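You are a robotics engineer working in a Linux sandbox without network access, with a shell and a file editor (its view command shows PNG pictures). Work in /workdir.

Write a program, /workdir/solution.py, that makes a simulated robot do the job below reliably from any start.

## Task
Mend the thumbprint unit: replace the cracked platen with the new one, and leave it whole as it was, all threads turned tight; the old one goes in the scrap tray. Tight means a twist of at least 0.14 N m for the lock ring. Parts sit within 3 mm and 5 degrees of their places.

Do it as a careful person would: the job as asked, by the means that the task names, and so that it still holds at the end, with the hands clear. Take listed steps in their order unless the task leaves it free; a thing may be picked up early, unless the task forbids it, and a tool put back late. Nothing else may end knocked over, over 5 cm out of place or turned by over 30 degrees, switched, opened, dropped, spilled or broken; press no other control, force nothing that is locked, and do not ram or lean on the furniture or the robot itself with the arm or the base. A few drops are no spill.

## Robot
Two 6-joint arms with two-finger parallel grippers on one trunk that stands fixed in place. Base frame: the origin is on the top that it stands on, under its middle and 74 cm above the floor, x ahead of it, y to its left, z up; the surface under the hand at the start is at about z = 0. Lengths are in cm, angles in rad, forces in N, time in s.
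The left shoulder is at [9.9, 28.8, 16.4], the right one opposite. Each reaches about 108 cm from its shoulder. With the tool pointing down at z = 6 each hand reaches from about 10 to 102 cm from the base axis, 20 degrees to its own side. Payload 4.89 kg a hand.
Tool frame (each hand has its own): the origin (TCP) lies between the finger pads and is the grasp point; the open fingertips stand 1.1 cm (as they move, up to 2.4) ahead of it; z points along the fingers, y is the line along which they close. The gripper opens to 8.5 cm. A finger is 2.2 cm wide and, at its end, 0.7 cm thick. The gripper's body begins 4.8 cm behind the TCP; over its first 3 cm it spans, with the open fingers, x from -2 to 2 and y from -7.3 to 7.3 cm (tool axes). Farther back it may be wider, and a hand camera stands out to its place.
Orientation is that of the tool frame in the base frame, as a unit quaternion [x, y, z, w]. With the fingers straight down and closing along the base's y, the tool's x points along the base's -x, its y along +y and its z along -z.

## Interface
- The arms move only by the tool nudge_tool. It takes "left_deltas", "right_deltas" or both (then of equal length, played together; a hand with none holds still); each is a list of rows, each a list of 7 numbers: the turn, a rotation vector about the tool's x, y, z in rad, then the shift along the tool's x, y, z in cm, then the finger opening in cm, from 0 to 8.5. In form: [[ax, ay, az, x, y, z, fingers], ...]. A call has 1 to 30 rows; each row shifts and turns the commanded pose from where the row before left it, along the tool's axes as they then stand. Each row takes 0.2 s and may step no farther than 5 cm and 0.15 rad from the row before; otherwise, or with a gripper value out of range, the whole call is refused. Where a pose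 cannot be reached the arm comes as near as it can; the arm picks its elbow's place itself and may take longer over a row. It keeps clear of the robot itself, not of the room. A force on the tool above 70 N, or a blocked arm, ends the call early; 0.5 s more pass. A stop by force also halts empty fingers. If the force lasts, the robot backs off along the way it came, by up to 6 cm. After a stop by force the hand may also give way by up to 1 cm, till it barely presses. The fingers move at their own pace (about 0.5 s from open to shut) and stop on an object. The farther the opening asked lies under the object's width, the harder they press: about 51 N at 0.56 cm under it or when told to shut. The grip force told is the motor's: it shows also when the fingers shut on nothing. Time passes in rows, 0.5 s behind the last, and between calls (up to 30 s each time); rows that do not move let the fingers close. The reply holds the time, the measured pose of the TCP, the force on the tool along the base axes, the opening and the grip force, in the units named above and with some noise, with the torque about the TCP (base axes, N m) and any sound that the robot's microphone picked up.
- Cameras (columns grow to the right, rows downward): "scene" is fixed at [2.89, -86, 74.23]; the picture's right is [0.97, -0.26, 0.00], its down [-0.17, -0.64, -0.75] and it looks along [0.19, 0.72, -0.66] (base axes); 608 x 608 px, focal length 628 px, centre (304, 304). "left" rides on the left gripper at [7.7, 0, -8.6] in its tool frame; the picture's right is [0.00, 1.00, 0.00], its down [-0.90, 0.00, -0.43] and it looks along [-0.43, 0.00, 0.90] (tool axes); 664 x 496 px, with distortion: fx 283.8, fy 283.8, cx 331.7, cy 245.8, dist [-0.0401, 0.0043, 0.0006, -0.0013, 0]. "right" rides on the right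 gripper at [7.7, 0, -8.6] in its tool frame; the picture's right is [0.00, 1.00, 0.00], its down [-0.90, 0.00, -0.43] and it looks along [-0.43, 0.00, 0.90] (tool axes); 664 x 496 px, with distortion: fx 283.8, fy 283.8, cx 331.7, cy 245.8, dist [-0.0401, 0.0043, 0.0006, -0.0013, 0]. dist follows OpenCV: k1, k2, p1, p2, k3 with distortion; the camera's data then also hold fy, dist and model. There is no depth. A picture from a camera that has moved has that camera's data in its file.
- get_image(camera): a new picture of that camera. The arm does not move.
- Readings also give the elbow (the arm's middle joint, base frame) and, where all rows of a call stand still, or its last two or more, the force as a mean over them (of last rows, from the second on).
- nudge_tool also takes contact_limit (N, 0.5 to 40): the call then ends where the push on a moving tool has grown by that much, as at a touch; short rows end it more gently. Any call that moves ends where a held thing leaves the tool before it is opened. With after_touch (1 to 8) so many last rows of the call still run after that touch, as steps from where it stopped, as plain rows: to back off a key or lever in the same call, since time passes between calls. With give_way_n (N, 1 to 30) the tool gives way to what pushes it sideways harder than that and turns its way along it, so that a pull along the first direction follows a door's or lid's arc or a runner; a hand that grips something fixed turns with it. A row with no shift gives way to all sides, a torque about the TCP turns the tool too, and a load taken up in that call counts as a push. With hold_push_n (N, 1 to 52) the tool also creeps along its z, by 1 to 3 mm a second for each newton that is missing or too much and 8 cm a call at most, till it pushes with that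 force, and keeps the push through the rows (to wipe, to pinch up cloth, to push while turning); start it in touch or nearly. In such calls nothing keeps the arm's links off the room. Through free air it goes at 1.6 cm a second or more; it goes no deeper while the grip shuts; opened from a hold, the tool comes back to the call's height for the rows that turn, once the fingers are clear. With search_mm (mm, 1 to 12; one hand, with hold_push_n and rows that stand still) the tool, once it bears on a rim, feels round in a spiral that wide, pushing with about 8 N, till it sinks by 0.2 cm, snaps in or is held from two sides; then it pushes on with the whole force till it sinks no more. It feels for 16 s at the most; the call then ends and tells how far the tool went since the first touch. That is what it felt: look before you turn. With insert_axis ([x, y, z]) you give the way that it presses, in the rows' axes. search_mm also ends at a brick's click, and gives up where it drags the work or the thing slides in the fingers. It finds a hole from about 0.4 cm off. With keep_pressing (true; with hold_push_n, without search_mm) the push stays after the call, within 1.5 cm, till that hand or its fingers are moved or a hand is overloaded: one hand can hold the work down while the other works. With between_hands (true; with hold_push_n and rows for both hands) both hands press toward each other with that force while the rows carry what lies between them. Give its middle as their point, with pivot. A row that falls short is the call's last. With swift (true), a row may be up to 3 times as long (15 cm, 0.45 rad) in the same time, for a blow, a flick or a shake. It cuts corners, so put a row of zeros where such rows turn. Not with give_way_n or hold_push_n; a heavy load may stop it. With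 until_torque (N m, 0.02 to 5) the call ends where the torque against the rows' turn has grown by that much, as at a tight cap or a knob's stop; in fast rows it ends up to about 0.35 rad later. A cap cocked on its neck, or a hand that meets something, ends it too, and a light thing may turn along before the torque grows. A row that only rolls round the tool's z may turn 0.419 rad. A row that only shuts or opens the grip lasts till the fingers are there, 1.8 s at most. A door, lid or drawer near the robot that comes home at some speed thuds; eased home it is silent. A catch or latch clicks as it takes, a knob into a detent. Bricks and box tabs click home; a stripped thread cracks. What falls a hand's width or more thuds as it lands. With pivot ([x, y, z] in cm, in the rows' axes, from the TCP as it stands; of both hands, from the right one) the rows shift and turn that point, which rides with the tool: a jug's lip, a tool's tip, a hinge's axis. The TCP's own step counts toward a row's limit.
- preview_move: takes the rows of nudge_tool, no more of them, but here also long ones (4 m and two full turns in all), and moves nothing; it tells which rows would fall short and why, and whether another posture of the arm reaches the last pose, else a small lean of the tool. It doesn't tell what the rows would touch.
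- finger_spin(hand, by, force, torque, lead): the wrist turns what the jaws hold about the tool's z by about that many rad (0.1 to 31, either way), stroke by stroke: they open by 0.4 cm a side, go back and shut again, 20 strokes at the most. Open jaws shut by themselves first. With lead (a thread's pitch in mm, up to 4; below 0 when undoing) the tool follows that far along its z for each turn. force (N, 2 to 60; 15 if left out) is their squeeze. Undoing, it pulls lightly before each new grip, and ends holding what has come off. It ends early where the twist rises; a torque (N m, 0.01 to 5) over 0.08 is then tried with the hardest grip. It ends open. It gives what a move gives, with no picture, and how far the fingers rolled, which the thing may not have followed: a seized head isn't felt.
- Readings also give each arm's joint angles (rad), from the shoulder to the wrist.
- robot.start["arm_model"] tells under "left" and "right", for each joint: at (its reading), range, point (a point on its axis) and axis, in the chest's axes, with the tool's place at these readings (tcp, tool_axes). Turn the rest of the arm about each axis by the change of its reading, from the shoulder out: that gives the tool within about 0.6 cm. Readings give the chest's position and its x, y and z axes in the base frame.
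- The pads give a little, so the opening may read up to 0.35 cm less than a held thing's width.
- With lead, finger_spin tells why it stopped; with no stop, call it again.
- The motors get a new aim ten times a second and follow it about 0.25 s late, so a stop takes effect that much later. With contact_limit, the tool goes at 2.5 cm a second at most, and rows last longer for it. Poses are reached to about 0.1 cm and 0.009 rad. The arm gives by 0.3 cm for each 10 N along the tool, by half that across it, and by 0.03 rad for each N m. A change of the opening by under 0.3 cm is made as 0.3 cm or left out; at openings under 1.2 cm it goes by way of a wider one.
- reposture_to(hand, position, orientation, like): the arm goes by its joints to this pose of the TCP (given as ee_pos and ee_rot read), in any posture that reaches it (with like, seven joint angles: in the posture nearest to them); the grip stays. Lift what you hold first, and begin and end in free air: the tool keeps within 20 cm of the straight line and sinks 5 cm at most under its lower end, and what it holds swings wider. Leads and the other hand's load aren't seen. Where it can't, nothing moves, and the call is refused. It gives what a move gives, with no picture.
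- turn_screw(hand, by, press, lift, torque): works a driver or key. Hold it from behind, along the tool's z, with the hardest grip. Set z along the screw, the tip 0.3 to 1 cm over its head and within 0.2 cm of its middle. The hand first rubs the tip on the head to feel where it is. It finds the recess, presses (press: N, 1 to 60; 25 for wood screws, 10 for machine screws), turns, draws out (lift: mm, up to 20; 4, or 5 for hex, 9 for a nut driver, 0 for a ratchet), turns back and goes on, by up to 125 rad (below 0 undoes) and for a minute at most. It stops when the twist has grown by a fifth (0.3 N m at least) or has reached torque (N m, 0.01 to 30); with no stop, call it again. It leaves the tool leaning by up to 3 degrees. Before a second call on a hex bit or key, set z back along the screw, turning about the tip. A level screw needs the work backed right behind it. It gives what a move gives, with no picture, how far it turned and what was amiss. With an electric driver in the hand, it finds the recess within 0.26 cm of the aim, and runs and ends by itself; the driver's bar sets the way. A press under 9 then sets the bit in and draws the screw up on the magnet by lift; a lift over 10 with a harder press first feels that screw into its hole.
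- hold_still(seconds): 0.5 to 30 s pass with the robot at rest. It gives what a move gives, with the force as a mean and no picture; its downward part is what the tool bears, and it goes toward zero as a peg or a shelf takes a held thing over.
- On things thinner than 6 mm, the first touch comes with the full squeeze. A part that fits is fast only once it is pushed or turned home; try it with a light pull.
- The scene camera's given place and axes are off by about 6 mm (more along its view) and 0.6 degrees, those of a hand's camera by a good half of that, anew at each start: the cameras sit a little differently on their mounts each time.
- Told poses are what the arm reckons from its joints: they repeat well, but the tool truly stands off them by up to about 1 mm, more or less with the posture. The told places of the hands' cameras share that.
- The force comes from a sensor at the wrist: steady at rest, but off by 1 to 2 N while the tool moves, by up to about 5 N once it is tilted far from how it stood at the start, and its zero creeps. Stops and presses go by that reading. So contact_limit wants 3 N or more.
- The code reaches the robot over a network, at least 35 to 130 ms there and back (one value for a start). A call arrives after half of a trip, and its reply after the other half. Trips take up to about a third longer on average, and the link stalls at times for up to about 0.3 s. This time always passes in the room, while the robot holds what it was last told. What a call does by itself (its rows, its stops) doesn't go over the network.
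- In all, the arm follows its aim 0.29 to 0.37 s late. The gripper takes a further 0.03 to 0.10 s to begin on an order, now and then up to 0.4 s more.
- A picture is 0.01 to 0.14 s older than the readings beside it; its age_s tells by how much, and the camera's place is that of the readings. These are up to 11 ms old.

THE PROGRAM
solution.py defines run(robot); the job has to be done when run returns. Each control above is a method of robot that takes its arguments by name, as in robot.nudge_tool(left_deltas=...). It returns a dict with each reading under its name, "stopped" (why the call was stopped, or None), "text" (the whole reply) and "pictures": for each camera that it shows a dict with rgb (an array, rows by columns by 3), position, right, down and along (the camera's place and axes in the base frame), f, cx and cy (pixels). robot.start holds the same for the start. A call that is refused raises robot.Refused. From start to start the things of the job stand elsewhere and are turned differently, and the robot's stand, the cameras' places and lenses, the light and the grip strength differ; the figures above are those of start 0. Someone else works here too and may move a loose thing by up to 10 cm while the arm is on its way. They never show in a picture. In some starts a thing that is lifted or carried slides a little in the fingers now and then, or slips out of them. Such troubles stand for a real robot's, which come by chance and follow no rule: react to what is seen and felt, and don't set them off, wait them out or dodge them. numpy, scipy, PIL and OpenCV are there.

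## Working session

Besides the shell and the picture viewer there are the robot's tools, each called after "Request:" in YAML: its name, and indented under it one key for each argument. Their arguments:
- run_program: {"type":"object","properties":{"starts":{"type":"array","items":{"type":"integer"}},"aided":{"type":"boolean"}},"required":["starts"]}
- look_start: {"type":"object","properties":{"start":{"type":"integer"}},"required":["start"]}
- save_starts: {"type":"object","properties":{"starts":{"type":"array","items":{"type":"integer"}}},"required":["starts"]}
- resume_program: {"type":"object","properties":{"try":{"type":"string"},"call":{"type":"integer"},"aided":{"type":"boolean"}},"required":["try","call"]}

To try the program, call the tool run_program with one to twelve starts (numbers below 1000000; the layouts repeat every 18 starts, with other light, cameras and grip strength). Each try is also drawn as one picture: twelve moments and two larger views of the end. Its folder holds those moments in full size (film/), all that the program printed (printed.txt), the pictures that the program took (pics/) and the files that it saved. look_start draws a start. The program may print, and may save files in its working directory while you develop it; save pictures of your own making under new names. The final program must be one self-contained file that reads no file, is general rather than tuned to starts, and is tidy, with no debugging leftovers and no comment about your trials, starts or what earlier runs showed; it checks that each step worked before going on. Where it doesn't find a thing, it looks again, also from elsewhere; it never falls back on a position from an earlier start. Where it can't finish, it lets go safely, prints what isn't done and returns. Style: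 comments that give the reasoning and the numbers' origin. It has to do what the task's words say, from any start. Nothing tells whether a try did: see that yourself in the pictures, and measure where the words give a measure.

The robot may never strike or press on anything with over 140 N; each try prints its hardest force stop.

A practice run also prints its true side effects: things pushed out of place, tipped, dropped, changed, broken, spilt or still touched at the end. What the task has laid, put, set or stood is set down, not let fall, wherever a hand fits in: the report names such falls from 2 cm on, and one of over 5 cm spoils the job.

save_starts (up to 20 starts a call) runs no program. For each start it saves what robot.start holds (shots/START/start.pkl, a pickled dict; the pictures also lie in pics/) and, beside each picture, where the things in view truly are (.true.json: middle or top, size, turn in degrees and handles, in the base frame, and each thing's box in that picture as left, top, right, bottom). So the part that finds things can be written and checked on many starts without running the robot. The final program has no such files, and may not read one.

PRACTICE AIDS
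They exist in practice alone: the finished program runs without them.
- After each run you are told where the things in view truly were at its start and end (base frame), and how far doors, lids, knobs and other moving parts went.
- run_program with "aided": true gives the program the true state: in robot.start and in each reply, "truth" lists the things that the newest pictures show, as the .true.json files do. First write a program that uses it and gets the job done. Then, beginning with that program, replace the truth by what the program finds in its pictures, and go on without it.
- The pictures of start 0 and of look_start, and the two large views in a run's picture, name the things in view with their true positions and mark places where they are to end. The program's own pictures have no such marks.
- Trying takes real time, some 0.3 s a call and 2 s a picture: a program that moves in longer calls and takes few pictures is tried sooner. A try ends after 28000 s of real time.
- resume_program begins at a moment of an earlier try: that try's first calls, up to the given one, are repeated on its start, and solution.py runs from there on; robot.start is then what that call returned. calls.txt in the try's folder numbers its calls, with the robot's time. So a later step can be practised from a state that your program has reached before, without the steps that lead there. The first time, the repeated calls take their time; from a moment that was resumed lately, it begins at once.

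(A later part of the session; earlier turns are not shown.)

```bash
cd /workdir && sed -n 400,800p solution.py
```

```text
def sightings(view, thing, mask):
    """The poses at which this picture shows the thing standing on the table, each with its share of edge."""
    found = []
    for centre, size in patches(view, thing, mask):
        middle = view.at_height(centre, 0.6 * thing.height)[0]
        distance = np.linalg.norm(middle - view.camera[:3, 3])
        pixel = distance / view.focal[0]
        if distance > 75 or not 0.22 * thing.width < size * pixel < 1.8 * thing.width:
            continue
        poses = [pose_of(middle * [1, 1, 0], yaw * Z) for yaw in np.arange(0, thing.period or 0.1, np.pi / 24)]
        shifts = grid(0.5 + 0.2 * thing.width, max(2.5 * pixel, 0.03 * thing.width))
        guess = coarse([view], [mask], thing.shapes, poses, shifts)[0]
        # Till the camera's mount is known, things may seem to stand half a centimetre too high or low.
        pose, share = fit([view], [mask], thing.shapes, guess, (1, 1, 0.4, 0, 0, 0.1))
        # The leaflet has pictures of all the parts; the real ones have table round them.
        inner, outer = (view.cover(mask.copy(), moved(pose, thing.points), margin) for margin in (8, 24))
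        around = outer > inner
        on_table = view.bare_table()[around].sum() > 0.2 * around.sum()
        if on_table and share > 0.45 and likeness(view, thing, pose, mask) > 0.25:
            found.append((share, shifted(pose, -pose[2, 3] * Z)))
    return sorted(found, key=lambda sighting: -sighting[0])


def agreed(found):
    """The best of the sightings that another view bears out, in a list that is empty if there is none.

    A picture of a thing on the leaflet seems to stand elsewhere from each viewpoint.
    """
    support = [0.1 * own + sum(share for share, other in found if np.linalg.norm((other - pose)[:3, 3]) < 2)
               for own, pose in found]
    return [found[np.argmax(support)][1]] if found and max(support) > 1.25 else []  # one alone has 1.1 at most


def alike(thing, pose, to):
    """Of the poses in which a thing looks like this, the one that is turned most like another."""
    turn = pose[:3, :3].T @ to[:3, :3]
    spin = np.arctan2(turn[1, 0] - turn[0, 1], turn[0, 0] + turn[1, 1])
    return pose @ pose_of(turn=(spin - wrapped(spin, thing.period) if thing.period else spin) * Z)


def crossings(views, masks, thing):
    """The places, at whatever height, where rays to patches of a thing's colour meet; the surest first."""
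    rays = [(view.camera[:3, 3], view.at_height(centre, 0)[0] - view.camera[:3, 3], size / view.focal[0])
            for view, mask in zip(views, masks) for centre, size in patches(view, thing, mask) if size > 4]
    points = []
    for (here, way, size), (there, other, other_size) in combinations(rays, 2):
        if np.linalg.norm(there - here) > 5:
            far = np.linalg.lstsq(np.c_[way, -other], there - here, rcond=None)[0]
            ends = np.array([here + far[0] * way, there + far[1] * other])
            sizes = far * [size * np.linalg.norm(way), other_size * np.linalg.norm(other)] / thing.width
            meet = np.linalg.norm(ends[0] - ends[1]) < 1.2 and -1 < ends[0, 2] < 12
            if meet and 0.25 < sizes.min() and sizes.max() < 1.5:
                points.append(ends.mean(axis=0))
    points = np.reshape(points, (-1, 3))
    while len(points):
        near = np.linalg.norm(points[:, None] - points, axis=2) < 2.5
        group = near[near.sum(axis=1).argmax()]
        yield np.median(points[group], axis=0)
        points = points[~group]


def tumbled(views, masks, thing, place):
    """The pose of a part that lies anyhow, its coloured shape near a place; returns it with its merit."""
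    middle = next(shape.points.mean(axis=0) for shape in thing.shapes if shape.cue)
    tilts = np.linspace(0, np.pi, 9)[:5 if thing is SEAL else None]  # the seal is the same either way up
    poses = [pose_of(place, heading * Z) @ pose_of(turn=tilt * Y) @ pose_of(-middle, spin * Z)
             for tilt in tilts for heading in np.linspace(0, 2 * np.pi, int(1 + 19 * np.sin(tilt)), endpoint=False)
             for spin in np.arange(0, thing.period or 0.1, 0.27)]
    shifts = (grid(1.0, 0.2)[:, None] + np.linspace(-1, 1, 9)[:, None] * Z).reshape(-1, 3)

    def refined(guess):
        pose, share = fit(views, masks, thing.shapes, guess, (0.5, 0.5, 0.5, 0.2, 0.2, 0.2),
                          pose_of(moved(guess, middle)), reaches=(6, 4, 2.5, 1.5))
        sunk = max(0, -0.3 - moved(pose, thing.points)[:, 2].min())  # nothing lies in the table
        return pose, merit(views, masks, thing, pose, share) - 0.5 * sunk

    best = max(map(refined, coarse(views, masks, thing.shapes, poses, shifts)[:10]), key=lambda one: one[1])
    if thing is SEAL:
        return best
    # The coloured shape, which leads the search, looks much the same from either end.
    return max(best, refined(best[0] @ pose_of(2 * middle, np.pi * X)), key=lambda one: one[1])


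def in_fingers(view, thing, pose, carried):
    """The pose of a held part that was last known at this one.

    One picture hardly tells a shift along its line of sight. But a part that has just been taken is at
    a known height in the fingers, and one that has been carried can only have slid down, or turned.
    """
    views, masks, twist = [view], [view.hidden()], 0.02 * bool(thing.period)
    pads = shifted(view.tool, moved(pose, thing.grip * Z) - view.tool[:3, 3])
    refit = partial(fit, views, masks, thing.shapes, about=pads)
    stayed = refit(pose, (0.3, 0.1, 0, 0, 0, twist))
    if not carried:
        return stayed[0]
    along = np.arange(-0.3, 2, 0.05)[:, None] * pads[:3, 2]
    found = [stayed, refit(coarse(views, masks, thing.shapes, [pose], along)[0], (0, 0.1, 0.5, 0, 0, twist))]
    poses = [pads @ pose_of(turn=tilt * Y) @ np.linalg.inv(pads) @ pose for tilt in np.arange(-0.4, 0.41, 0.1)]
    for guess in coarse(views, masks, thing.shapes, poses, grid(1.0, 0.1, pads[:3, 0], pads[:3, 2]) - 0.9 * Z)[:4]:
        found.append(refit(guess, (0.5, 0.1, 0.5, 0, 0.2, twist)))

    def worth(one):
        shift, turn = moved(one[0], thing.grip * Z) - pads[:3, 3], lean_of(np.linalg.inv(pose) @ one[0])
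        aside = min(np.linalg.norm(np.cross(shift, down)) for down in (Z, pads[:3, 2]))
        # A glint on the glass can gain a wrong fit 0.2 in merit; so much is taken off for 2 mm aside.
        doubt = 0.05 * (one is not stayed) + aside + 0.4 * max(shift[2], 0) + 0.3 * turn
        return merit(views, masks, thing, *one) - doubt

    return max(found, key=worth)[0]


class Table:
    """A map in cells of 1 cm: where bare table has been seen, and where only something else."""

    CELLS = np.stack([*np.meshgrid(np.arange(-15.0, 70), np.arange(-60.0, 61), indexing='ij'), np.zeros((85, 121))], -1)

    def __init__(self):
        self.seen = np.zeros(self.CELLS.shape[:2], bool)
        self.bare = self.seen.copy()

    def add(self, view):
        # One ray that reaches the table proves a cell bare, whatever hides it from other sides.
        pixels = view.project(self.CELLS)
        seen = (lookup(view.hidden(), pixels) == 0) & ((self.CELLS - view.camera[:3, 3]) @ view.camera[:3, 2] > 5)
        self.seen |= seen
        self.bare |= seen & lookup(view.bare_table(), pixels)

    def shun(self, place):
        """Keep a place that has given trouble from being used again."""
        self.bare[apart(self.CELLS, place) < 1.2] = False

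    def strange(self, known):
        """The cells taken by anything 3 cm wide that is none of the known (place, radius) things."""
        taken = self.seen & ~self.bare
        for place, radius in known:
            taken &= apart(self.CELLS, place) > radius
        return cv2.morphologyEx(taken.astype(np.uint8), cv2.MORPH_OPEN, np.ones((3, 3))) > 0


# ---------------------------------------------------------------------------------------------------
# The hands

class Trouble(Exception):
    """A step has not worked."""


class OutOfReach(Trouble):
    """No pose that would do is in a hand's reach."""

    def __init__(self, hand):
        super().__init__(f'the {hand.side} hand cannot get to where it is needed')
        self.hand = hand


DOWN = pose_of(turn=np.pi * Y)
STILL = np.zeros(6)
AROUND = np.arange(0, 2 * np.pi, np.pi / 8)
WRIST = 2.85          # the wrist rolls 3.05 rad either way from its middle
PITCH = -0.97, 0.62   # pitched farther, the hand's body or its camera would meet the table


def tool_at(place, heading, pitch=0.0):
    """Fingers down and the camera looking along the heading; a pitch tips the fingers that way too."""
    return pose_of(place, heading * Z) @ pose_of(turn=-pitch * Y) @ DOWN


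def heading_of(tool):
    """The heading of a pose like those that tool_at makes."""
    turn = Rotation.from_matrix((tool @ DOWN)[:3, :3]).as_quat()
    return 2 * np.arctan2(turn[2], turn[3])


def turned(pose, angle, about=None):
    """A pose turned about the vertical through its own place, or through another."""
    place = pose[:3, 3] if about is None else about
    return pose_of(place, angle * Z) @ shifted(pose, -place)


def backed(tool, by):
    """A pose drawn back along its fingers."""
    return tool @ pose_of(-by * Z)


def lifted(tool, height):
    """A pose raised to a height, unless it is higher already."""
    return shifted(tool, max(0, height - tool[2, 3]) * Z)


def rests(tilt):
    """The ways to set down a part that is held at a tilt: its quarter turns from upright, and the hand's pitch.

    Let go within 0.2 rad of a resting pose, it drops into that.
    """
    pitches = [(abs(turns), wrapped(turns * np.pi / 2 - tilt)) for turns in (0, 1, -1, 2)]
    return [(turns, np.clip(pitch, *PITCH)) for turns, pitch in pitches if abs(pitch - np.clip(pitch, *PITCH)) < 0.2]


def grips(thing, pose):
    """The tool's poses for taking a part, each with a cost.

    A part is fitted from a grip along its axis. Any other grip costs a stop on the table, and another
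    for each quarter turn that the hand's pitch cannot take out before that stop.
    """
    level = 0 if thing.period else np.arctan2(pose[2, 1], pose[2, 0])  # the spin at which the fingers close level
    floor = moved(pose, thing.points)[:, 2].min()
    for spin in level + np.arange(0, 6.28, thing.period or np.pi / 8):
        frame = pose @ pose_of(thing.grip * Z, spin * Z)
        tilt = np.arctan2(frame[2, 0], frame[2, 2])
        for pitch in (tilt, 0, -0.25, 0.25, -0.5, *PITCH):
            if abs(frame[2, 1]) < 0.3 and PITCH[0] <= pitch <= PITCH[1]:
                held = wrapped(tilt - pitch)
                stops = 0 if thing is OLD or abs(held) < 0.1 else 1 + rests(held)[0][0]
                tool = backed(frame @ tool_at(0 * Z, 0, -held), 1.8)
                corner = moved(tool, [[-1.1, 0, 2.4], [1.1, 0, 2.4]])[:, 2].min()  # of the fingertips
                cost = 6 * stops + 2 * abs(pitch) + 10 * abs(frame[2, 1])
                yield cost, shifted(tool, max(0, floor + 0.12 - corner) * Z)


class Hand:
    """One arm with its gripper, camera and force sensor. Both hands share the newest readings."""

    def __init__(self, robot, side, readings):
        self.robot, self.side, self.readings = robot, side, readings
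        self.base = np.array(robot.start['arm_model'][side]['point'][0]) * [1, 1, 0]
        self.outward = np.sign(self.base[1])
        self.hub = tool_at((28, 12 * self.outward, 20), -0.6 * self.outward)  # in the open, amid its reach
        self.mount = np.zeros(6)
        self.calibrated = False
        self.zero = np.zeros(6)
        self.opening = 8.5
        self.held = None     # the thing in the fingers,
        self.grasp = None    # and its pose in the tool frame
        self.dropped = None  # a thing that has slipped out, and its pose then

    def reads(self, name):
        return np.array(self.readings[f'{self.side}_{name}'], float)

    @property
    def pose(self):
        return pose_of(self.reads('ee_pos'), Rotation.from_quat(self.reads('ee_rot')).as_rotvec())

    @property
    def load(self):
        """The held part's pose."""
        return self.pose @ self.grasp

    @property
    def lowest(self):
        """The height of the held part's lowest point, or of the fingertips."""
        return moved(self.load, self.held.points)[:, 2].min() if self.held else self.pose[2, 3] - 2.5

    @property
    def tilt(self):
        """The angle between the held part's axis and the fingers."""
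        return np.arctan2(self.grasp[0, 2], -self.grasp[2, 2])

    @property
    def wrench(self):
        """Force and torque since the last tare; the third is how hard the hand bears down."""
        return np.r_[self.reads('force'), self.reads('moment')] - self.zero

    def tare(self):
        """Take the readings for no load; the sensor's zero creeps, and shifts with the tool's lean."""
        self.zero = np.r_[self.reads('force'), self.reads('moment')]

    # ----- The arm's shape. Its links' lengths are those of robot.start['arm_model'].

    def middle(self, place):
        """The heading that leaves the wrist mid-range: the arm's plane passes 13.3 cm beside the tool."""
        away = (place - self.base)[:2]
        return np.arctan2(away[1], away[0]) + self.outward * np.arcsin(13.3 / max(13.3, np.linalg.norm(away)))

    def heading(self, tool):
        """A pose's heading, counted so that the wrist gets there without passing its stop."""
        middle = self.middle(tool[:3, 3])
        return middle + wrapped(heading_of(tool) - middle)

    def cramp(self, tool):
        """A cost for the wrist, 24 cm behind the TCP, being about as near to the arm's base as it can come."""
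        return 2 * max(0, 26.5 - apart(backed(tool, 24)[:3, 3], self.base))

    def balls(self, tool, opening):
        """The arm's end as balls (x, y, z, radius): fingers, knuckles, body, flange, camera and wrist joints."""
        finger = opening / 2 + 0.4, tip_ahead(opening) - 1
        centres = moved(tool, [[0, -finger[0], finger[1]], [0, *finger], [0, -5, -5], [0, 5, -5],
                               [0, 0, -10], [0, 0, -17], [7.7, 0, -10], [0, 0, -24.2]])
        plane = self.middle(centres[-1])
        across = np.array([-np.sin(plane), np.cos(plane), 0])
        link = np.cross(tool[:3, 2], across)
        joint = centres[-1] - 10 * link / max(np.linalg.norm(link), 0.1)
        centres = np.r_[centres, [joint, joint + 12.7 * self.outward * across]]
        return np.c_[centres, [1.1, 1.1, 2.3, 2.3, 4.5, 4.5, 3.5, 5.5, 5.5, 6]]

    def holding(self, place, heading, pitch):
        """The pose that has the held part's middle over a place, and its lowest point at that height."""
        tool = tool_at(0 * Z, heading, pitch)
        load = tool @ self.grasp
        under = np.r_[moved(load, self.held.middle)[:2], moved(load, self.held.points)[:, 2].min()]
        return shifted(tool, place - under)

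    # ----- Moving

    def path(self, start, end, step=3.0):
        """Poses along a straight line, at most step and 0.14 rad apart (a row may turn by 0.15)."""
        first, last = self.heading(start), self.heading(end)
        tilts = [Rotation.from_matrix((turned(tool, -heading) @ DOWN)[:3, :3]).as_rotvec()
                 for tool, heading in ((start, first), (end, last))]
        way, turn = end[:3, 3] - start[:3, 3], abs(last - first) + np.linalg.norm(tilts[1] - tilts[0])
        count = int(max(np.linalg.norm(way) / step, turn / 0.14)) + 1
        return [pose_of(start[:3, 3] + s * way, (first + s * (last - first)) * Z)
                @ pose_of(turn=tilts[0] + s * (tilts[1] - tilts[0])) @ DOWN for s in np.linspace(0, 1, count + 1)]

    def rows(self, poses):
        """The turns and shifts, each in the tool's axes, that lead from pose to pose."""
        steps = [np.linalg.inv(before) @ after for before, after in zip(poses, poses[1:])]
        return [[*Rotation.from_matrix(step[:3, :3]).as_rotvec(), *step[:3, 3]] for step in steps]

    def rows_by(self, way, step):
        return self.rows(self.path(self.pose, shifted(self.pose, way), step))

    def deltas(self, rows):
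        return {f'{self.side}_deltas': [[*map(float, row), float(self.opening)] for row in rows]}

    def play(self, rows, **options):
        """Run rows of six numbers; returns why they were stopped, if they were."""
        for k in range(0, len(rows), 30):
            reply = self.robot.nudge_tool(**self.deltas(rows[k:k + 30]), **options)
            self.readings.update(reply)
            if self.held and not self.holds(self.held):
                self.dropped, self.held = (self.held, self.load), None
                raise Trouble(f'the {self.dropped[0].name} slipped out of the fingers')
            if reply['stopped']:
                return reply['stopped']
        return None

    def holds(self, thing):
        """Whether the shut fingers have a thing between them; one that has slid may hang by a narrower place."""
        return self.reads('finger_gap') > 0.6 * thing.width

    def fingers(self, opening):
        """Open or shut the fingers; a lone row lasts till they are there."""
        self.opening = opening
        self.play([STILL])

    def go(self, *targets, step=3.0):
        """Move through free air, at 10 cm/s at most with a part, and make sure of having arrived."""
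        step = min(step, 2.0) if self.held else step
        for target in targets:
            for _ in range(3):  # a long way, or one begun under load, ends a few millimetres off
                if self.off(target) < 0.2:
                    break
                stopped = self.play(self.rows(self.path(self.pose, target, step)) + [STILL])
                # Fingers that only pressed on a part are said to lose it as they leave.
                if stopped and 'held thing' not in stopped:
                    raise Trouble(f'the {self.side} hand was stopped on its way')
            if self.off(target) > 0.5:
                raise Trouble(f'the {self.side} hand could not get to {np.round(target[:3, 3])}')

    def off(self, target):
        """How far the hand is from a pose, taken at the TCP and at two points 3 cm from it."""
        points = [0 * Z, 3 * Z, 3 * X]
        return np.linalg.norm(moved(self.pose, points) - moved(target, points), axis=1).max()

    def settle(self, target):
        """Take up the joints' play of about a millimetre, by adding what is missing till it is gone."""
        for _ in range(4):
            if self.off(target) < 0.04:
                break
            self.play(self.rows(self.path(self.pose, target, 1.0)) + [STILL])

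    def feel(self, way, limit, step=0.2):
        """Shift the hand by a vector; returns whether it met a force of limit first."""
        return bool(self.play(self.rows_by(way, step), contact_limit=limit))

    def press(self, force, goal):
        """Bear straight down toward a place till the push reaches a force."""
        for _ in range(60):
            if self.wrench[2] >= force or self.pose[2, 3] <= goal[2]:
                break
            # The joints' play shifts as they move and take load, so each step steers back to the line,
            # but leaves the hand the 0.15 cm that it gives sideways for each 10 N.
            step = 0.7 * (goal - self.pose[:3, 3] + 0.015 * self.wrench[:3])
            step[2] = -0.1 if force < 10 else -0.17  # each mm past the touch adds 3 N
            self.play(self.rows_by(step, 1.0) + [STILL])

    def ease(self):
        """Take a push or pull off again; the arm gives 0.3 cm for each 10 N, and a little more for its play."""
        if abs(self.wrench[2]) > 2:
            self.play(self.rows_by(0.035 * self.wrench[2] * Z, 0.4) + [STILL])

    def roll(self, angle, step, lead=0.0, **options):
        """Turn about the fingers' axis, clockwise from above, going down by lead for each rad."""
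        count = int(abs(angle) / step) + 1
        return self.play([np.r_[Z, lead * Z] * angle / count] * count + [STILL], **options)

    def reaches(self, *targets):
        """Whether the arm can go on through these poses; it knows its own body, but not the room."""
        poses = [self.pose]
        for target in targets:
```

```bash
cd /workdir && sed -n 800,1200p solution.py
```

```text
        for target in targets:
            way = self.path(poses[-1], target)
            poses += [way[k] for k in np.unique(np.linspace(0, len(way) - 1, 30 // len(targets) + 1).astype(int))[1:]]
        return not any('fall short' in key for key in self.robot.preview_move(**self.deltas(self.rows(poses))))

    def look(self):
        picture = self.robot.get_image(camera=self.side)['pictures'][self.side]
        return View(picture, self.reads('ee_pos'), float(self.reads('finger_gap')), self.mount)


# ---------------------------------------------------------------------------------------------------
# Knowing the table, and moving over it

HIGH = 34.0   # the TCP's height for looking round: the leaflet, the tallest thing here, stands 27 cm
CLEAR = 10.2  # things are carried with their foot at this height, 1.3 cm over the whole unit
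SIDES = (-2.3, -0.8, 0.8, 2.3)  # four headings, off the wrist's middle, that see a thing from all round
SEEN = 0.8    # a part's least merit: an overturned platen shows little colour, and earns hardly more
# The trunk between the arms, as columns (x, y, top).
TRUNK = np.array([[x, y, 10.0] for x in range(-10, 7, 2) for y in (-3, 3)] + [[x, 0, 60.0] for x in (-6, -3, 0)])


class Bench:
    """Both hands, and what they have found out about the things on the table."""

    def __init__(self, robot):
        readings = dict(robot.start)
        self.hands = [Hand(robot, side, readings) for side in ('right', 'left')]
        self.hand, self.helper = self.hands
        self.table = Table()
        self.fixed = TRUNK                # columns that the hands keep away from
        self.stack = [PAIR, RING, GUIDE]  # what sits in the unit, from the bottom up
        self.at = {}                      # the last known poses of the other things that no hand holds
        self.unsure = set()               # the things whose poses are in doubt
        self.failed = []                  # the tool's poses in which taking a part has failed

    def where(self, thing):
        return shifted(self.at[UNIT], thing.seat * Z) if thing in self.stack else self.at[thing]

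    # ----- Moving

    def obstacles(self, but=None):
        """The columns (x, y, top) of everything on the table but this thing."""
        loose = [moved(pose, thing.tops) for thing, pose in self.at.items() if thing is not but]
        return np.concatenate([self.fixed, *loose])

    def crowding(self, hand, tool, opening, columns):
        """A cost for coming within 3 cm of the obstacles or, but for the fingers, the table; a touch costs 9."""
        balls = hand.balls(tool, opening)
        gaps = balls[:, None, :3] - columns
        gaps[..., 2] = np.maximum(gaps[..., 2], 0)
        room = np.linalg.norm(gaps, axis=2).min(axis=1)
        room[2:] = np.minimum(room[2:], balls[2:, 2])
        return np.sum(np.maximum(3 + balls[:, 3] - room, 0) ** 3) / 3

    def choose(self, hand, options, opening, but=None):
        """Of these (cost, pose) the cheapest in reach, counting in the want of room and the wrist's turn."""
        columns, now, ranked = self.obstacles(but), hand.heading(hand.pose), []
        for cost, tool in options:
            crowding, heading = self.crowding(hand, tool, opening, columns), hand.heading(tool)
            if crowding < 25 and abs(heading - hand.middle(tool[:3, 3])) < WRIST:
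                ranked.append((cost + crowding + hand.cramp(tool) + 0.2 * abs(heading - now), tool))
        for _, tool in sorted(ranked, key=lambda option: option[0])[:40]:
            if hand.reaches(lifted(hand.pose, 16), hand.hub, lifted(tool, 16), shifted(tool, -0.5 * Z)):
                return tool
        raise OutOfReach(hand)

    def travel(self, hand, target):
        """Go up, across and down to a pose, by a way that has room for the camera to swing round."""
        start = hand.pose
        headings = np.array([hand.heading(start), hand.heading(target)])
        if apart(start[:3, 3], target[:3, 3]) < 1.5 and np.ptp(headings) < 0.2 and start[:3, 2] @ target[:3, 2] > 0.98:
            return hand.go(target)
        ways, columns = [], self.obstacles()
        for cost, height in ((0, CLEAR + start[2, 3] - hand.lowest), (3, HIGH)):
            first, last = lifted(start, height), lifted(target, height)
            ways += [(cost, [first, last]), (cost + 2, [first, lifted(hand.hub, height), last])]
            for share in (0, 0.5, 1):  # the whole turn is made on the spot: first, halfway or last
                place = first[:3, 3] + share * (last - first)[:3, 3]
                if np.abs(headings - hand.middle(place)).max() < WRIST:
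                    turn = [shifted(end, place - end[:3, 3]) for end in (first, last)]
                    ways.append((cost + 0.5, [first, *turn, last]))
        ways.sort(key=lambda way: way[0] + max(self.crowding(hand, tool, hand.reads('finger_gap'), columns)
                                               for leg in zip(way[1], way[1][1:]) for tool in hand.path(*leg)))
        return hand.go(*next((way for _, way in ways if hand.reaches(*way, target)), ways[0][1]), target)

    def stand_by(self, hand):
        """Take a hand up and out to its own side, clear of the work and of the other arm."""
        self.travel(hand, tool_at((34, 46 * hand.outward, HIGH + 2), 0))

    def look_at(self, hand, place, turn, height, back=0.0):
        """A view of a place, at a heading this far off the wrist's middle; from farther off if need be."""
        heading = hand.middle(place) + turn
        over = place * [1, 1, 0] + (-back * np.cos(heading), -back * np.sin(heading), height)
        options = [(0.6 * np.linalg.norm(aside) + 0.4 * up, tool_at(over + aside + up * Z, heading))
                   for aside in grid(8, 8) for up in (0, 8, 16) if height + up <= HIGH + 4]
        self.travel(hand, self.choose(hand, options, hand.opening))
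        hand.play([STILL])
        return hand.look()

    # ----- Finding things

    def survey(self):
        """Find the unit, the tray and the new platen, map the table, and settle which hand works."""
        for hand in self.hands:
            hand.go(lifted(hand.pose, HIGH + 2))
        # The hand that is farther out on its own side moves last, and so is not in the other's way.
        order = sorted(self.hands, key=lambda hand: hand.outward * hand.pose[1, 3])
        seen = {UNIT: [], TRAY: [], NEW: []}
        # Mirrored places and headings of the hands. The first two show the table's middle, the others its rest.
        stations = (32, 16, 0), (20, 16, 0), (16, 12, 1.2), (26, 30, 0), (18, 14, -1.2), (42, 18, 0)
        for count, (x, y, turn) in enumerate(stations):
            for hand in order:
                hand.go(tool_at((x, hand.outward * y, HIGH), -hand.outward * turn))
            for hand in order:
                view = hand.look()
                self.table.add(view)
                for thing in seen:
                    seen[thing] += sightings(view, self.looks(thing), view.hidden())
            found = {thing: pose for thing in seen for pose in agreed(seen[thing])}
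            if count and len(found) == len(seen):
                break
        else:
            raise Trouble('not found: ' + ', '.join(thing.name for thing in seen if thing not in found))
        self.at = found
        self.map_fixed()
        # The hand on the side of the unit and the new platen does the work.
        self.hand, self.helper = self.hands if found[UNIT][1, 3] + found[NEW][1, 3] < 10 else self.hands[::-1]
        self.stand_by(self.helper)

    def looks(self, thing):
        """What a thing looks like now: the guide adds to the unit's outline while it is on."""
        return WHOLE if thing is UNIT and GUIDE in self.stack else thing

    def map_fixed(self):
        """Take whatever else covers the table to be shaped like the leaflet, which leans back from the robot.

        That rises by 2 cm for each cm behind its front edge, up to 27 cm.
        """
        known = [(pose[:3, 3], thing.radius + 2) for thing, pose in self.at.items()]
        strange = self.table.strange(known + [(hand.base, 13) for hand in self.hands] + [(-2 * X, 10)])
        cells = self.table.CELLS[::2, ::2][strange[::2, ::2]]
        offsets = cells[:, None] - cells
        in_line = (np.abs(offsets[..., 1]) < 7) & (offsets[..., 0] < 20)
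        behind = np.where(in_line, offsets[..., 0], 0).max(axis=1, initial=0)
        self.fixed = np.r_[TRUNK, cells + np.minimum(4 + 2 * behind, 27)[:, None] * Z]

    def find(self, hand, thing):
        """Look at the unit or the tray from above, and follow it if it has been moved."""
        for turn in (0, 0, 1.5, -1.5, 0.8, -0.8):
            pose = self.at[thing]
            view = self.look_at(hand, pose[:3, 3], turn, 22)
            mask = view.hidden(moved(hand.load, hand.held.points)) if hand.held else view.hidden()
            for _, seen in sightings(view, self.looks(thing), mask):
                if apart(seen[:3, 3], pose[:3, 3]) < 15:  # things are moved by 10 cm at most
                    self.at[thing] = alike(thing, seen, pose)
                    self.unsure.discard(thing)
                    if apart(seen[:3, 3], pose[:3, 3]) < 2:
                        return
                    break
        raise Trouble(f'the {thing.name} is not to be seen')

    def calibrate(self):
        """Fit the camera's mount and the unit's pose together, to views from four sides and two heights."""
        hand, mount = self.hand, np.zeros(6)
        self.find(hand, UNIT)
        pose = self.at[UNIT]
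        views = [self.look_at(hand, pose[:3, 3], turn, height)
                 for height, sides in ((13, SIDES), (19, SIDES[::-1])) for turn in sides]
        masks = [view.hidden() if GUIDE in self.stack else view.hidden(moved(pose, STACK)) for view in views]
        pose, share = fit(views, masks, self.looks(UNIT).shapes, pose, mount=mount, reaches=(20, 14, 9, 5, 3, 2, 1.5))
        if share < 0.75:
            raise Trouble('the views of the unit do not agree')
        self.at[UNIT], hand.mount, hand.calibrated = pose, mount, True
        if not self.helper.calibrated:
            for view in views:
                self.table.add(view)
            self.map_fixed()

    def locate(self, thing):
        """Search for a part that has been dropped or moved, and measure how it lies."""
        hand, last, unit = self.hand, self.at[thing][:3, 3], self.at[UNIT][:3, 3]
        hand.opening = 8.5
        self.at[thing] = shifted(self.at[thing], -20 * Z)  # out of the obstacles' way till it is found
        views, tried, columns = [], [], self.obstacles(but=TRAY)
        stations = np.array([[x, y, 0] for x, y in ((22, 0), (14, -18), (14, 18), (36, -18), (36, 18))], float)
        for station in (last, *sorted(stations, key=partial(apart, last))):
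            views += [self.look_at(hand, station, turn, HIGH - 4 if views else 20) for turn in SIDES]
            # The robot and the leaflet have patches of the parts' colours; only the unit can hold one up high.
            places = [place for place in islice(crossings(views, [view.hidden() for view in views], thing), 20)
                      if min(apart(arm.base, place) for arm in self.hands) > 8.5
                      and (place[2] < 5 or apart(place, unit) < 10)]
            # A patch that lies within some other thing is most likely a part of that.
            places.sort(key=lambda place: np.any((apart(columns, place) < 1.5) & (columns[:, 2] > place[2])))
            del places[3:]
            if apart(unit, last) < 5:  # fallen back into the unit, it may not stand out by its colour
                places.insert(1, unit + thing.seat * Z + thing.middle)
            for place in places:
                if all(np.linalg.norm(place - other) > 2 for other in tried):
                    tried.append(place)
                    if self.measure(thing, place):
                        return
        raise Trouble(f'the {thing.name} is nowhere to be seen')

    def measure(self, thing, place):
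        """Look closely at a place from all round; returns whether the part is there."""
        views = [self.look_at(self.hand, place, turn, max(13, place[2] + 9), 4) for turn in SIDES]
        masks = [view.hidden() for view in views]
        place = next((other for other in crossings(views, masks, thing) if np.linalg.norm(other - place) < 3), place)
        pose, worth = tumbled(views, masks, thing, place)
        if thing is PAIR:  # a fall may knock the platen out of the seal
            seal, alone = tumbled(views, masks, SEAL, place)
            if alone > max(worth, SEEN):
                self.at[OLD], self.at[SEAL] = self.at.pop(PAIR), seal
                self.unsure.add(OLD)
                raise Trouble('the seal lies there without the cracked platen')
        if worth > SEEN:
            self.at[thing] = alike(thing, pose, self.at[thing])
            self.unsure.discard(thing)
        return worth > SEEN

    # ----- Measuring again, right before a touch

    def see(self, thing, view, *hiding):
        """Measure a thing where it should be; whatever stands loose may have been shifted."""
        views, masks, pose = [view], [view.hidden(*hiding)], self.at[thing]
        fits = [fit(views, masks, thing.shapes, pose)]
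        if fits[0][1] < 0.8:
            turns = np.arange(-0.3, 0.31, 0.04) if thing.period or lean_of(pose) > 0.1 else [0]
            guess = coarse(views, masks, thing.shapes, [turned(pose, turn) for turn in turns], grid(1.8, 0.12))[0]
            fits.append(fit(views, masks, thing.shapes, guess))
        worth, pose = max(((merit(views, masks, thing, *one), one[0]) for one in fits), key=lambda one: one[0])
        if worth < (1.2 if thing is UNIT else SEEN):
            self.unsure.add(thing)
            raise Trouble(f'the {thing.name} is not where it was')
        self.at[thing] = pose
        return pose

    def see_unit(self, view, *hiding):
        """Measure the unit by its body, whatever sits on it."""
        return self.see(UNIT, view, moved(self.at[UNIT], STACK), *hiding)

    def see_held(self, hand, view, carried=True):
        """Measure how the held part sits in the fingers; returns its pose."""
        pose = in_fingers(view, hand.held, view.tool @ hand.grasp, carried)
        hand.grasp = np.linalg.inv(view.tool) @ pose
        return pose


# ---------------------------------------------------------------------------------------------------
# Taking parts and setting them down

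LEAD = 0.15 / (2 * np.pi)  # the ring's travel for each rad; its thread has a pitch of 1.5 mm


class Handling(Bench):
    """Takes parts, sets them down, and turns the lock ring."""

    def close_on(self, thing, pose):
        """Shut the fingers on the part that is between them, and measure how it sits there."""
        hand = self.hand
        hand.tare()
        hand.fingers(0)
        if thing in self.stack:
            self.stack.remove(thing)
        # The pads give by up to 0.35 cm; the tray's wall, pinched along with a part, would add 0.25.
        if not -0.4 < hand.reads('finger_gap') - thing.width < 0.12:
            hand.fingers(thing.opening)
            self.at[thing] = pose
            self.unsure.add(thing)
            self.failed.append(hand.pose)
            raise Trouble(f'the fingers missed the {thing.name}')
        self.at.pop(thing, None)
        self.unsure.discard(thing)
        # The pads centre it and square it up, leaving only its tilt about the line between them.
        hand.held, hand.grasp = thing, np.linalg.inv(hand.pose) @ pose
        spot = moved(hand.grasp, thing.grip * Z) * [1, 0, 1]
        squared = pose_of(spot, (np.pi - hand.tilt) * Y) @ pose_of(-thing.grip * Z)
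        hand.grasp = alike(thing, squared, hand.grasp)
        self.see_held(hand, hand.look(), carried=False)

    def let_go(self, hand, sure=False):
        """Open the fingers round the held part; unless sure of it, look for it before it is taken again."""
        thing, self.at[hand.held], hand.held = hand.held, hand.load, None
        if not sure:
            self.unsure.add(thing)
        hand.fingers(thing.opening)

    def stands(self, thing):
        """Whether a part is known to stand upright on the table."""
        known = thing in self.at and thing not in self.unsure
        return known and self.at[thing][2, 3] < 0.3 and lean_of(self.at[thing]) < 0.1

    def fetch(self, thing):
        """Take a part, from the unit or wherever it lies, and lift it clear.

        One that may not sit in the fingers as it seems to is put down first, and measured afresh.
        """
        hand = self.hand
        if hand.held is thing and thing not in self.unsure:
            return
        if hand.held:
            self.park(hand)
        if thing in self.unsure:
            self.locate(thing)
        pose = self.where(thing)
        if lean_of(pose) > 0.3:  # it may have rolled up against another part, which is easier to take
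            for other in filter(self.stands, (GUIDE, RING, SEAL, NEW)):
                if apart(self.at[other][:3, 3], moved(pose, thing.middle)) < other.radius + thing.radius + 1:
                    self.fetch(other)
                    self.park(hand)
        self.close_on(thing, self.straddle(thing, pose))
        if thing is RING:
            self.unscrew()
        self.lift_off()

    def straddle(self, thing, pose):
        """Bring the open fingers down round a part; returns its pose as last seen."""
        hand = self.hand
        # A grip like one that has failed costs about as much as a touch.
        options = [(cost + 8 * sum(np.abs(tool - other).max() < 0.6 for other in self.failed), tool)
                   for cost, tool in grips(thing, pose)]
        grip = np.linalg.inv(pose) @ self.choose(hand, options, thing.opening, thing)
        hand.opening = thing.opening
        top = moved(pose, thing.points)[:, 2].max()
        for _ in range(3):  # with the fingertips 1.5 cm over it
            self.travel(hand, lifted(pose @ grip, top + 4))
            before, view = pose, hand.look()
            pose = shifted(self.see_unit(view), thing.seat * Z) if thing in self.stack else self.see(thing, view)
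            if apart(before[:3, 3], pose[:3, 3]) < 0.4:
                break
        tool = pose @ grip
        hand.go(lifted(tool, top + 3))
        if hand.feel((tool - hand.pose)[:3, 3], 5, 0.3):
            self.failed.append(tool)
            if hand.pose[2, 3] > tool[2, 3] + 0.8:
                if thing not in self.stack:
                    self.unsure.add(thing)
                raise Trouble(f'the fingers met something on their way to the {thing.name}')
            tool = lifted(tool, hand.pose[2, 3] + 0.25)  # a shallower grip, with room for the tips to swing
        hand.settle(tool)
        return pose

    def get(self, thing):
        """Take a part along its axis; one that had to be taken otherwise is stood up and taken anew."""
        for _ in range(5):
            self.fetch(thing)
            if abs(self.hand.tilt) < 0.15:
                return
            self.table.shun(self.hand.load[:3, 3])
            self.park(self.hand)
        raise Trouble(f'the {thing.name} could not be stood up')

    def lift_off(self):
        """Draw the held part straight up.

        A push fit may hold more than the 19 N that the unit weighs. So the pull is kept to the 12 N that
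        4.5 mm of the arm's give make, and the part is rocked about its foot: harder with each fresh grip.
        """
        hand, thing, level = self.hand, self.hand.held, self.hand.pose
        for rock in (0.015, 0.025, 0.04, 0.06):
            if not hand.held:
                self.close_on(thing, self.at[thing])
            hand.play(hand.rows_by(0.45 * Z, 0.16) + [STILL])
            for axis in (X, Y):
                if hand.wrench[2] < -5:
                    rows = [np.r_[sense * rock * axis, 0, 0, 0] for sense in (1, 0, -1, -1, 0, 1)]
                    hand.play(rows + hand.rows_by(0.08 * Z, 0.1) + [STILL], pivot=list(hand.grasp[:3, 3]))
            if hand.wrench[2] >= -5:
                return hand.go(shifted(hand.pose, max(0, CLEAR - hand.lowest) * Z), step=0.6)
            hand.go(level)
            self.let_go(hand)
        raise Trouble(f'the {thing.name} does not come off')

    def free_spots(self, hand):
        """Spots of bare table with room for the open hand, each with a cost; near the unit is cheap."""
        cells = self.table.CELLS
        room = cv2.distanceTransform(self.table.bare.astype(np.uint8), cv2.DIST_L2, 5)
        for thing, pose in self.at.items():
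            room = np.minimum(room, apart(cells, pose[:3, 3]) - thing.radius)
        for column in self.fixed:
            room = np.minimum(room, apart(cells, column) - 3)
        cost = 8 - np.minimum(room, 8) + 0.2 * apart(cells, self.at[UNIT][:3, 3])  # the open hand is 7.3 cm a side
        cost += 0.1 * np.maximum(0, -hand.outward * cells[..., 1])  # the helper's side is left to the helper
        cost[(room < 4.5) | (abs(apart(cells, hand.base) - 48) > 20)] = np.inf  # amid its reach, it can pitch freely
        while cost.min() < np.inf:
            spot = cells[np.unravel_index(cost.argmin(), cost.shape)]
            yield cost.min(), spot
            cost[apart(cells, spot) < 6] = np.inf

    def placings(self, hand, spots):
        """The tool's poses for setting the held part on these (cost, spot), each with a cost.

        A part that is to be taken again needs room for that: straight from above, or from its top's side if it lies.
        """
        columns, now = self.obstacles(), heading_of(hand.pose)
        for (cost, spot), (turns, pitch), turn in product(spots, rests(hand.tilt), AROUND):
            if hand.held is not OLD:
                top = (tool_at(spot, now + turn, pitch) @ hand.grasp)[:3, 2]
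                again = (tool_at(spot + 3 * Z, np.arctan2(-top[1], -top[0]), PITCH[1]) if turns == 1
                         else tool_at(spot + 3 * Z, now + turn))
                cost += self.crowding(hand, again, hand.held.opening, columns) + hand.cramp(again)
```

```bash
cd /workdir && sed -n 1200,1570p solution.py
```

```text
                cost += self.crowding(hand, again, hand.held.opening, columns) + hand.cramp(again)
            for lean in (0, 0.18, -0.18):
                if PITCH[0] <= pitch + lean <= PITCH[1]:
                    yield cost + 8 * turns + 15 * abs(lean), hand.holding(spot, now + turn, pitch + lean)

    def set_down(self, hand, spots, within=None):
        """Set the held part down on the best of these (cost, spot), upright if the hand can pitch so."""
        thing = hand.held
        for _ in range(3):
            tilt, tool = hand.tilt, self.choose(hand, self.placings(hand, spots), thing.opening, within)
            self.travel(hand, shifted(tool, 4.5 * Z))
            if hand.calibrated:
                self.see_held(hand, hand.look())
            if abs(hand.tilt - tilt) < 0.1:
                break
        floor = spots[0][1][2]
        # It is lowered by touch, with leeway for a slide in the fingers or a seal that has lost its platen.
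        if not hand.feel((floor - 2.2 - hand.lowest) * Z, 4, 0.2) or hand.lowest > floor + 1.3:
            self.table.shun(hand.load[:3, 3])
            raise Trouble(f'the {thing.name} did not come down on a free spot')
        upright = lean_of(hand.load) < 0.25
        self.let_go(hand, sure=upright)
        if upright:
            self.at[thing] = pose_of(self.at[thing][:3, 3] * [1, 1, 0] + floor * Z, yaw_of(self.at[thing]) * Z)
        hand.go(shifted(hand.pose, 6 * Z), step=1.5)

    def park(self, hand):
        """Set the held part down on a free spot of the table."""
        self.set_down(hand, list(islice(self.free_spots(hand), 8)))

    # ----- The thread

    def swing(self, sense):
        """The farthest heading, one way round, to which the hand can roll where it is."""
        hand, place = self.hand, self.hand.pose[:3, 3]
        headings = np.linspace(hand.middle(place) + sense * 2.5, hand.heading(hand.pose), 8)
        return next((heading for heading in headings if hand.reaches(tool_at(place, heading))), headings[-1])

    def regrip(self, heading):
        """Let go of the ring, roll to a heading, and take it again.

        The joints' play drags the unit a little with each stroke, so the hand centres on it anew.
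        """
        hand = self.hand
        hand.ease()
        foot, above = hand.load[:3, 3], (RING.grip + 1.8) * Z
        foot[2] = np.clip(foot[2], RING.seat, RING.seat + 0.45)  # the thread has three turns
        self.let_go(hand)
        hand.go(tool_at(foot + above, heading_of(hand.pose)))
        hand.roll(hand.heading(hand.pose) - heading, 0.4)
        pose = shifted(self.see_unit(hand.look()), foot[2] * Z)
        hand.settle(tool_at(pose[:3, 3] + above, heading))
        self.close_on(RING, pose)

    def bear_down(self, force):
        """Press on the held ring, so that the loose unit grips the table."""
        self.hand.press(force, self.hand.pose[:3, 3] - 0.5 * Z)

    def unscrew(self):
        """Undo the held ring till a light pull lifts it.

        The unit stands loose, and turns along at 0.4 N m. So the hand bears down while the ring may be
        tight, and after that draws it up with some 4 N, lest it catch on the end of the thread.
        """
        hand = self.hand
        tight = hand.load[2, 3] < RING.seat + 0.2
        for _ in range(12):
            level = hand.pose
            if not hand.feel(0.5 * Z, 5, 0.1):
                return
            hand.settle(level)
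            self.regrip(self.swing(-1))
            if tight:
                self.bear_down(10)
                hand.roll(-0.6, 0.05, LEAD)
                if hand.wrench[5] < -0.3:
                    break
                hand.ease()
            hand.play(hand.rows_by(0.2 * Z, 0.2) + [STILL])
            tight = False
            hand.roll(hand.heading(hand.pose) - self.swing(1), 0.2, LEAD, until_torque=0.2)
            hand.ease()
        raise Trouble('the lock ring does not come off')

    def screw(self):
        """Run the held ring down its thread, and tighten it to 0.23 N m: the 0.14 asked, friction and a margin.

        The twist rises evenly over the last 0.5 rad, and meets a hard stop at 0.25 N m. A stop by torque
        would take hold too late, so the twist is read at rest, and each step goes 60 % of the rest.
        """
        hand = self.hand
        for _ in range(12):
            self.regrip(self.swing(1))
            self.bear_down(3)
            step, room = 0.05, hand.heading(hand.pose) - self.swing(-1)
            while step < room:
                hand.roll(step, 0.11, LEAD)
                twist = hand.wrench[5]
                if twist > 0.225:
                    return
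                if twist > 0.12:
                    self.bear_down(8)
                step, room = np.clip(1.3 * (0.22 - twist), 0.02, min(1.6 * step, 0.3)), room - step
        raise Trouble('the lock ring does not get tight')


# ---------------------------------------------------------------------------------------------------
# The job

# mouth: the height at which the part's foot meets the stack.
# past: that at which it is past all rims; the last of them is the neck's, at 6.3 cm.
# push: the force to bring it there; the seal rubs on the glass with 14 N.
# tips: the opening at which the fingertips stand on its top.
Fit = namedtuple('Fit', 'mouth past push tips')
FITS = {NEW: Fit(6.3, 5.9, 4, 0.6),
        SEAL: Fit(8.7, 8.1, 24, 2.6),
        RING: Fit(8.7, 6.2, 4, 3.0),
        GUIDE: Fit(8.7, 5.8, 5, 3.6)}


class Job(Handling):
    """The steps of the repair. Each can be begun again from wherever trouble has left it."""

    def __init__(self, robot):
        super().__init__(robot)
        self.troubles = Trouble, robot.Refused

    # ----- Taking the unit apart

    def set_aside(self, thing):
        """Stand a part on the table; left lying, it would roll away."""
        for _ in range(3):
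            if not self.stands(thing):
                self.fetch(thing)
                self.park(self.hand)

    def part_them(self):
        """Lift out the seal, and pull the cracked platen out of it with the other hand.

        The hands meet at a right angle, each pitched 45 degrees toward the other: the helper takes the
        platen's foot from the side, and the working hand draws the seal off along its fingers.
        """
        if OLD in (*self.at, self.helper.held):
            return
        self.get(PAIR)
        hand, helper = self.hand, self.helper
        across = -hand.outward * np.pi / 2
        places = np.array([[x, -y * hand.outward, 17.0] for x in (28, 34) for y in (3, 8)])
        self.travel(hand, self.choose(hand, [(0.2 * apart(place, places[0]), tool_at(place, across, np.pi / 4))
                                             for place in places], PAIR.width))
        pair = self.see_held(hand, hand.look())
        # The 2.2 cm wide fingers pass 4 mm beyond the seal, their pads' ends 1.1 cm past the platen's axis.
        side = backed(tool_at(moved(pair, 0.3 * Z), -across, np.pi / 4), 1.3)
        helper.opening = 5
        self.travel(helper, backed(side, 9))
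        self.unsure.add(PAIR)  # if anything fails from here on, it is to be measured afresh
        try:
            helper.go(backed(side, 3.5))
            if helper.feel((side - helper.pose)[:3, 3], 6, 0.4):
                raise Trouble('the hands met')
            helper.settle(side)
            helper.fingers(0)
            if abs(helper.reads('finger_gap') - OLD.width) > 0.3:
                raise Trouble('the helper missed the cracked platen')
            self.pull_apart(pair)
        finally:
            if not helper.held:
                helper.fingers(5)
            helper.go(backed(side, 9), tool_at(backed(side, 9)[:3, 3] + 12 * helper.outward * Y, -across))

    def pull_apart(self, pair):
        """Draw the seal off the glass, slowly, while the helper holds the platen."""
        hand, helper = self.hand, self.helper
        helper.grasp = np.linalg.inv(helper.pose) @ pair
        try:
            hand.go(shifted(hand.pose, 3.5 * pair[:3, 2]), step=0.12)
        except Trouble:
            if hand.dropped and helper.holds(OLD):  # the seal has stayed on the glass
                hand.dropped, helper.held = None, PAIR
            raise
        if not helper.holds(OLD):
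            raise Trouble('the helper lost the cracked platen')
        helper.held, hand.held, hand.grasp = OLD, SEAL, hand.grasp @ pose_of((SEAL.seat - PAIR.seat) * Z)

    def scrap(self):
        """Lay the cracked platen in the tray; the working hand does it if the helper has not got it."""
        hand = self.hand
        if hand.held is SEAL:
            self.park(hand)
        if self.helper.held is OLD:
            self.stand_by(hand)
            hand = self.helper
        elif OLD in self.at:
            if OLD in self.unsure:
                self.locate(OLD)
            if self.scrapped(hand):
                return
            self.fetch(OLD)
        self.find(hand, TRAY)
        # The floor measures 12 by 9 cm and lies 0.4 cm up; the open fingers need 3.2 cm to the walls.
        spots = [(np.hypot(x, 2 * y), moved(self.at[TRAY], (x, y, 0.4))) for x in (0, -2, 2) for y in (0, -0.7, 0.7)]
        self.set_down(hand, spots, TRAY)
        if not self.scrapped(hand):
            raise Trouble('the cracked platen lies beside the tray')
        self.stand_by(self.helper)

    def scrapped(self, hand):
        """Whether the cracked platen lies within the tray as that stands now."""
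        self.find(hand, TRAY)
        return np.all(np.abs(moved(np.linalg.inv(self.at[TRAY]) @ self.at[OLD], OLD.middle)) < (6, 4.5, 2.8))

    # ----- Putting it together

    def put_in(self, thing):
        """Fit the next part of the stack, and make sure that it is in its place."""
        hand = self.hand
        self.get(thing)
        self.bring(FITS[thing].mouth + 0.4)
        self.lower()
        if thing is RING:
            self.screw()
        hand.ease()
        self.let_go(hand)
        self.press_home(thing)
        del self.at[thing]
        self.unsure.discard(thing)
        self.stack.append(thing)

    def bring(self, height):
        """Hold the part upright on the unit's axis with its foot at this height, measuring both in one picture."""
        hand, thing, unit = self.hand, self.hand.held, self.at[UNIT]
        # The guide fits any of four ways round, but goes back as it was if the wrist allows.
        heading = heading_of(hand.pose) + yaw_of(unit) - yaw_of(hand.load)
        seat = unit[:3, 3] + thing.seat * Z
        options = [(10 * bool(thing.period and turn), hand.holding(seat, heading + turn, -hand.tilt))
                   for turn in AROUND[::4 if thing.period else 1]]
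        self.travel(hand, shifted(self.choose(hand, options, thing.opening), (CLEAR - thing.seat) * Z))
        for _ in range(5):
            view = hand.look()
            held = self.see_held(hand, view)
            goal = alike(thing, shifted(self.see_unit(view, moved(held, thing.points)), height * Z), held)
            if abs(hand.tilt) > 0.3:
                raise Trouble(f'the {thing.name} has turned in the fingers')
            hand.settle(goal @ np.linalg.inv(hand.grasp))
            if np.linalg.norm((goal - held)[:3, 3]) < 0.12:
                return

    def lower(self):
        """Lower the held part onto the stack, trying round about at each rim that it meets."""
        hand, thing = self.hand, self.hand.held
        goal = hand.pose[:3, 3] + (thing.seat - 0.15 - hand.load[2, 3]) * Z
        hand.tare()
        raster = [0 * Z, *drum(0.14, 0)[::12], *drum(0.28, 0)[4::8]]  # the clearances are about 0.07 cm
        shifts, level = list(raster), None
        while shifts:
            aim = goal + shifts.pop(0)
            hand.ease()
            hand.settle(shifted(hand.pose, (aim - hand.pose[:3, 3]) * [1, 1, 0] + 0.1 * Z))
            hand.press(FITS[thing].push, aim)
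            if hand.load[2, 3] < FITS[thing].past:
                return
            if level is None or hand.load[2, 3] < level - 0.6:
                shifts, level = raster[level is None:], hand.load[2, 3]
        self.unsure.add(thing)
        raise Trouble(f'the {thing.name} does not go in')

    def press_home(self, thing):
        """Feel a part's top, whose height tells whether it is in its place, and press a push fit home."""
        hand = self.hand
        hand.go(lifted(hand.pose, 13), step=1.5)
        unit, heading = self.see_unit(hand.look()), heading_of(hand.pose)
        hand.opening = FITS[thing].tips
        home = unit[:3, 3] + (thing.seat + thing.height + tip_ahead(hand.opening)) * Z
        hand.settle(tool_at(home * [1, 1, 0] + 12.2 * Z, heading))
        hand.tare()
        hand.press(3, home - 0.4 * Z)
        proud = hand.pose[2, 3] - home[2]
        if thing is GUIDE and -0.2 < proud < 0.9 or thing is SEAL and 0.15 < proud < 0.9:
            hand.press(48, home - 0.6 * Z)  # push fits take up to 45 N
            proud = max(hand.pose[2, 3] - home[2], 0)  # such a load folds the fingers in by 2 or 3 mm
        hand.ease()
        hand.fingers(thing.opening)  # folded in, they would take the glass along
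        hand.go(lifted(hand.pose, 13), step=1.5)
        if abs(proud) > 0.2:
            raise Trouble(f'the {thing.name} sits {10 * proud:+.0f} mm off its place')
        # The height alone could be that of a part that lies askew.
        self.at[thing] = shifted(unit, thing.seat * Z)
        if apart(self.see(thing, hand.look())[:3, 3], unit[:3, 3]) > 0.4:
            raise Trouble(f'the {thing.name} lies beside its place')

    # ----- When a step goes wrong

    def get_clear(self):
        """Raise both hands, leaving a part that is stuck in the unit there, and take note of what has fallen."""
        for hand in (self.hand, self.helper):
            with suppress(*self.troubles):
                if hand.pose[2, 3] < 13:
                    hand.ease()
                    if hand.held and hand.feel(0.8 * Z, 6, 0.1):
                        hand.ease()
                        self.let_go(hand)
                hand.go(lifted(hand.pose, 16), step=1.0)
            if hand.dropped:
                (thing, self.at[thing]), hand.dropped = hand.dropped, None
                self.unsure.add(thing)

    def recover(self, trouble):
        """Make ready for another try: with the helper out of the way, and the unit found again."""
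        if UNIT not in self.at:
            return
        stranded = isinstance(trouble, OutOfReach)
        if stranded and trouble.hand is self.hand:
            self.hand, self.helper = self.helper, self.hand
        if self.helper.held and (stranded or self.helper.held is not OLD):
            self.stand_by(self.hand)
            self.park(self.helper)
        self.stand_by(self.helper)
        if self.hand.calibrated:
            self.find(self.hand, UNIT)
        else:
            self.calibrate()

    def attempt(self, step):
        """Try a step till it works, eight times at most; returns whether it did."""
        trouble = None
        for _ in range(8):
            try:
                if trouble:
                    self.recover(trouble)
                step()
                return True
            except self.troubles as error:
                trouble = error
                print('Trouble:', trouble)
                self.get_clear()
        return False

    def leave(self):
        """Put down whatever is still held, and take both hands away."""
        for hand in sorted(self.hands, key=lambda hand: bool(hand.held)):
            with suppress(*self.troubles):
                if hand.held:
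                    self.park(hand)
            with suppress(*self.troubles):
                # With no free spot in reach, it is let go wherever it comes to rest.
                if hand.held and hand.feel(-(hand.lowest + 1) * Z, 4):
                    self.let_go(hand)
                self.stand_by(hand)


def run(robot):
    """Do the steps in their order, and tell which of them are left undone."""
    job = Job(robot)
    steps = {'find the things': job.survey,
             'measure the unit': job.calibrate,
             'take off the finger guide': partial(job.set_aside, GUIDE),
             'undo the lock ring': partial(job.set_aside, RING),
             'take the cracked platen out': job.part_them,
             'lay the cracked platen in the tray': job.scrap,
             'set the seal aside': partial(job.set_aside, SEAL),
             **{f'put in the {thing.name}': partial(job.put_in, thing) for thing in FITS}}
    undone = list(steps)
    for name, step in steps.items():
        if job.attempt(step):
            undone.remove(name)
        elif step != job.scrap:  # the unit can be made whole without that one
            break
    job.leave()
    print('Not done: ' + '; '.join(undone) if undone else 'The unit is mended.')
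```

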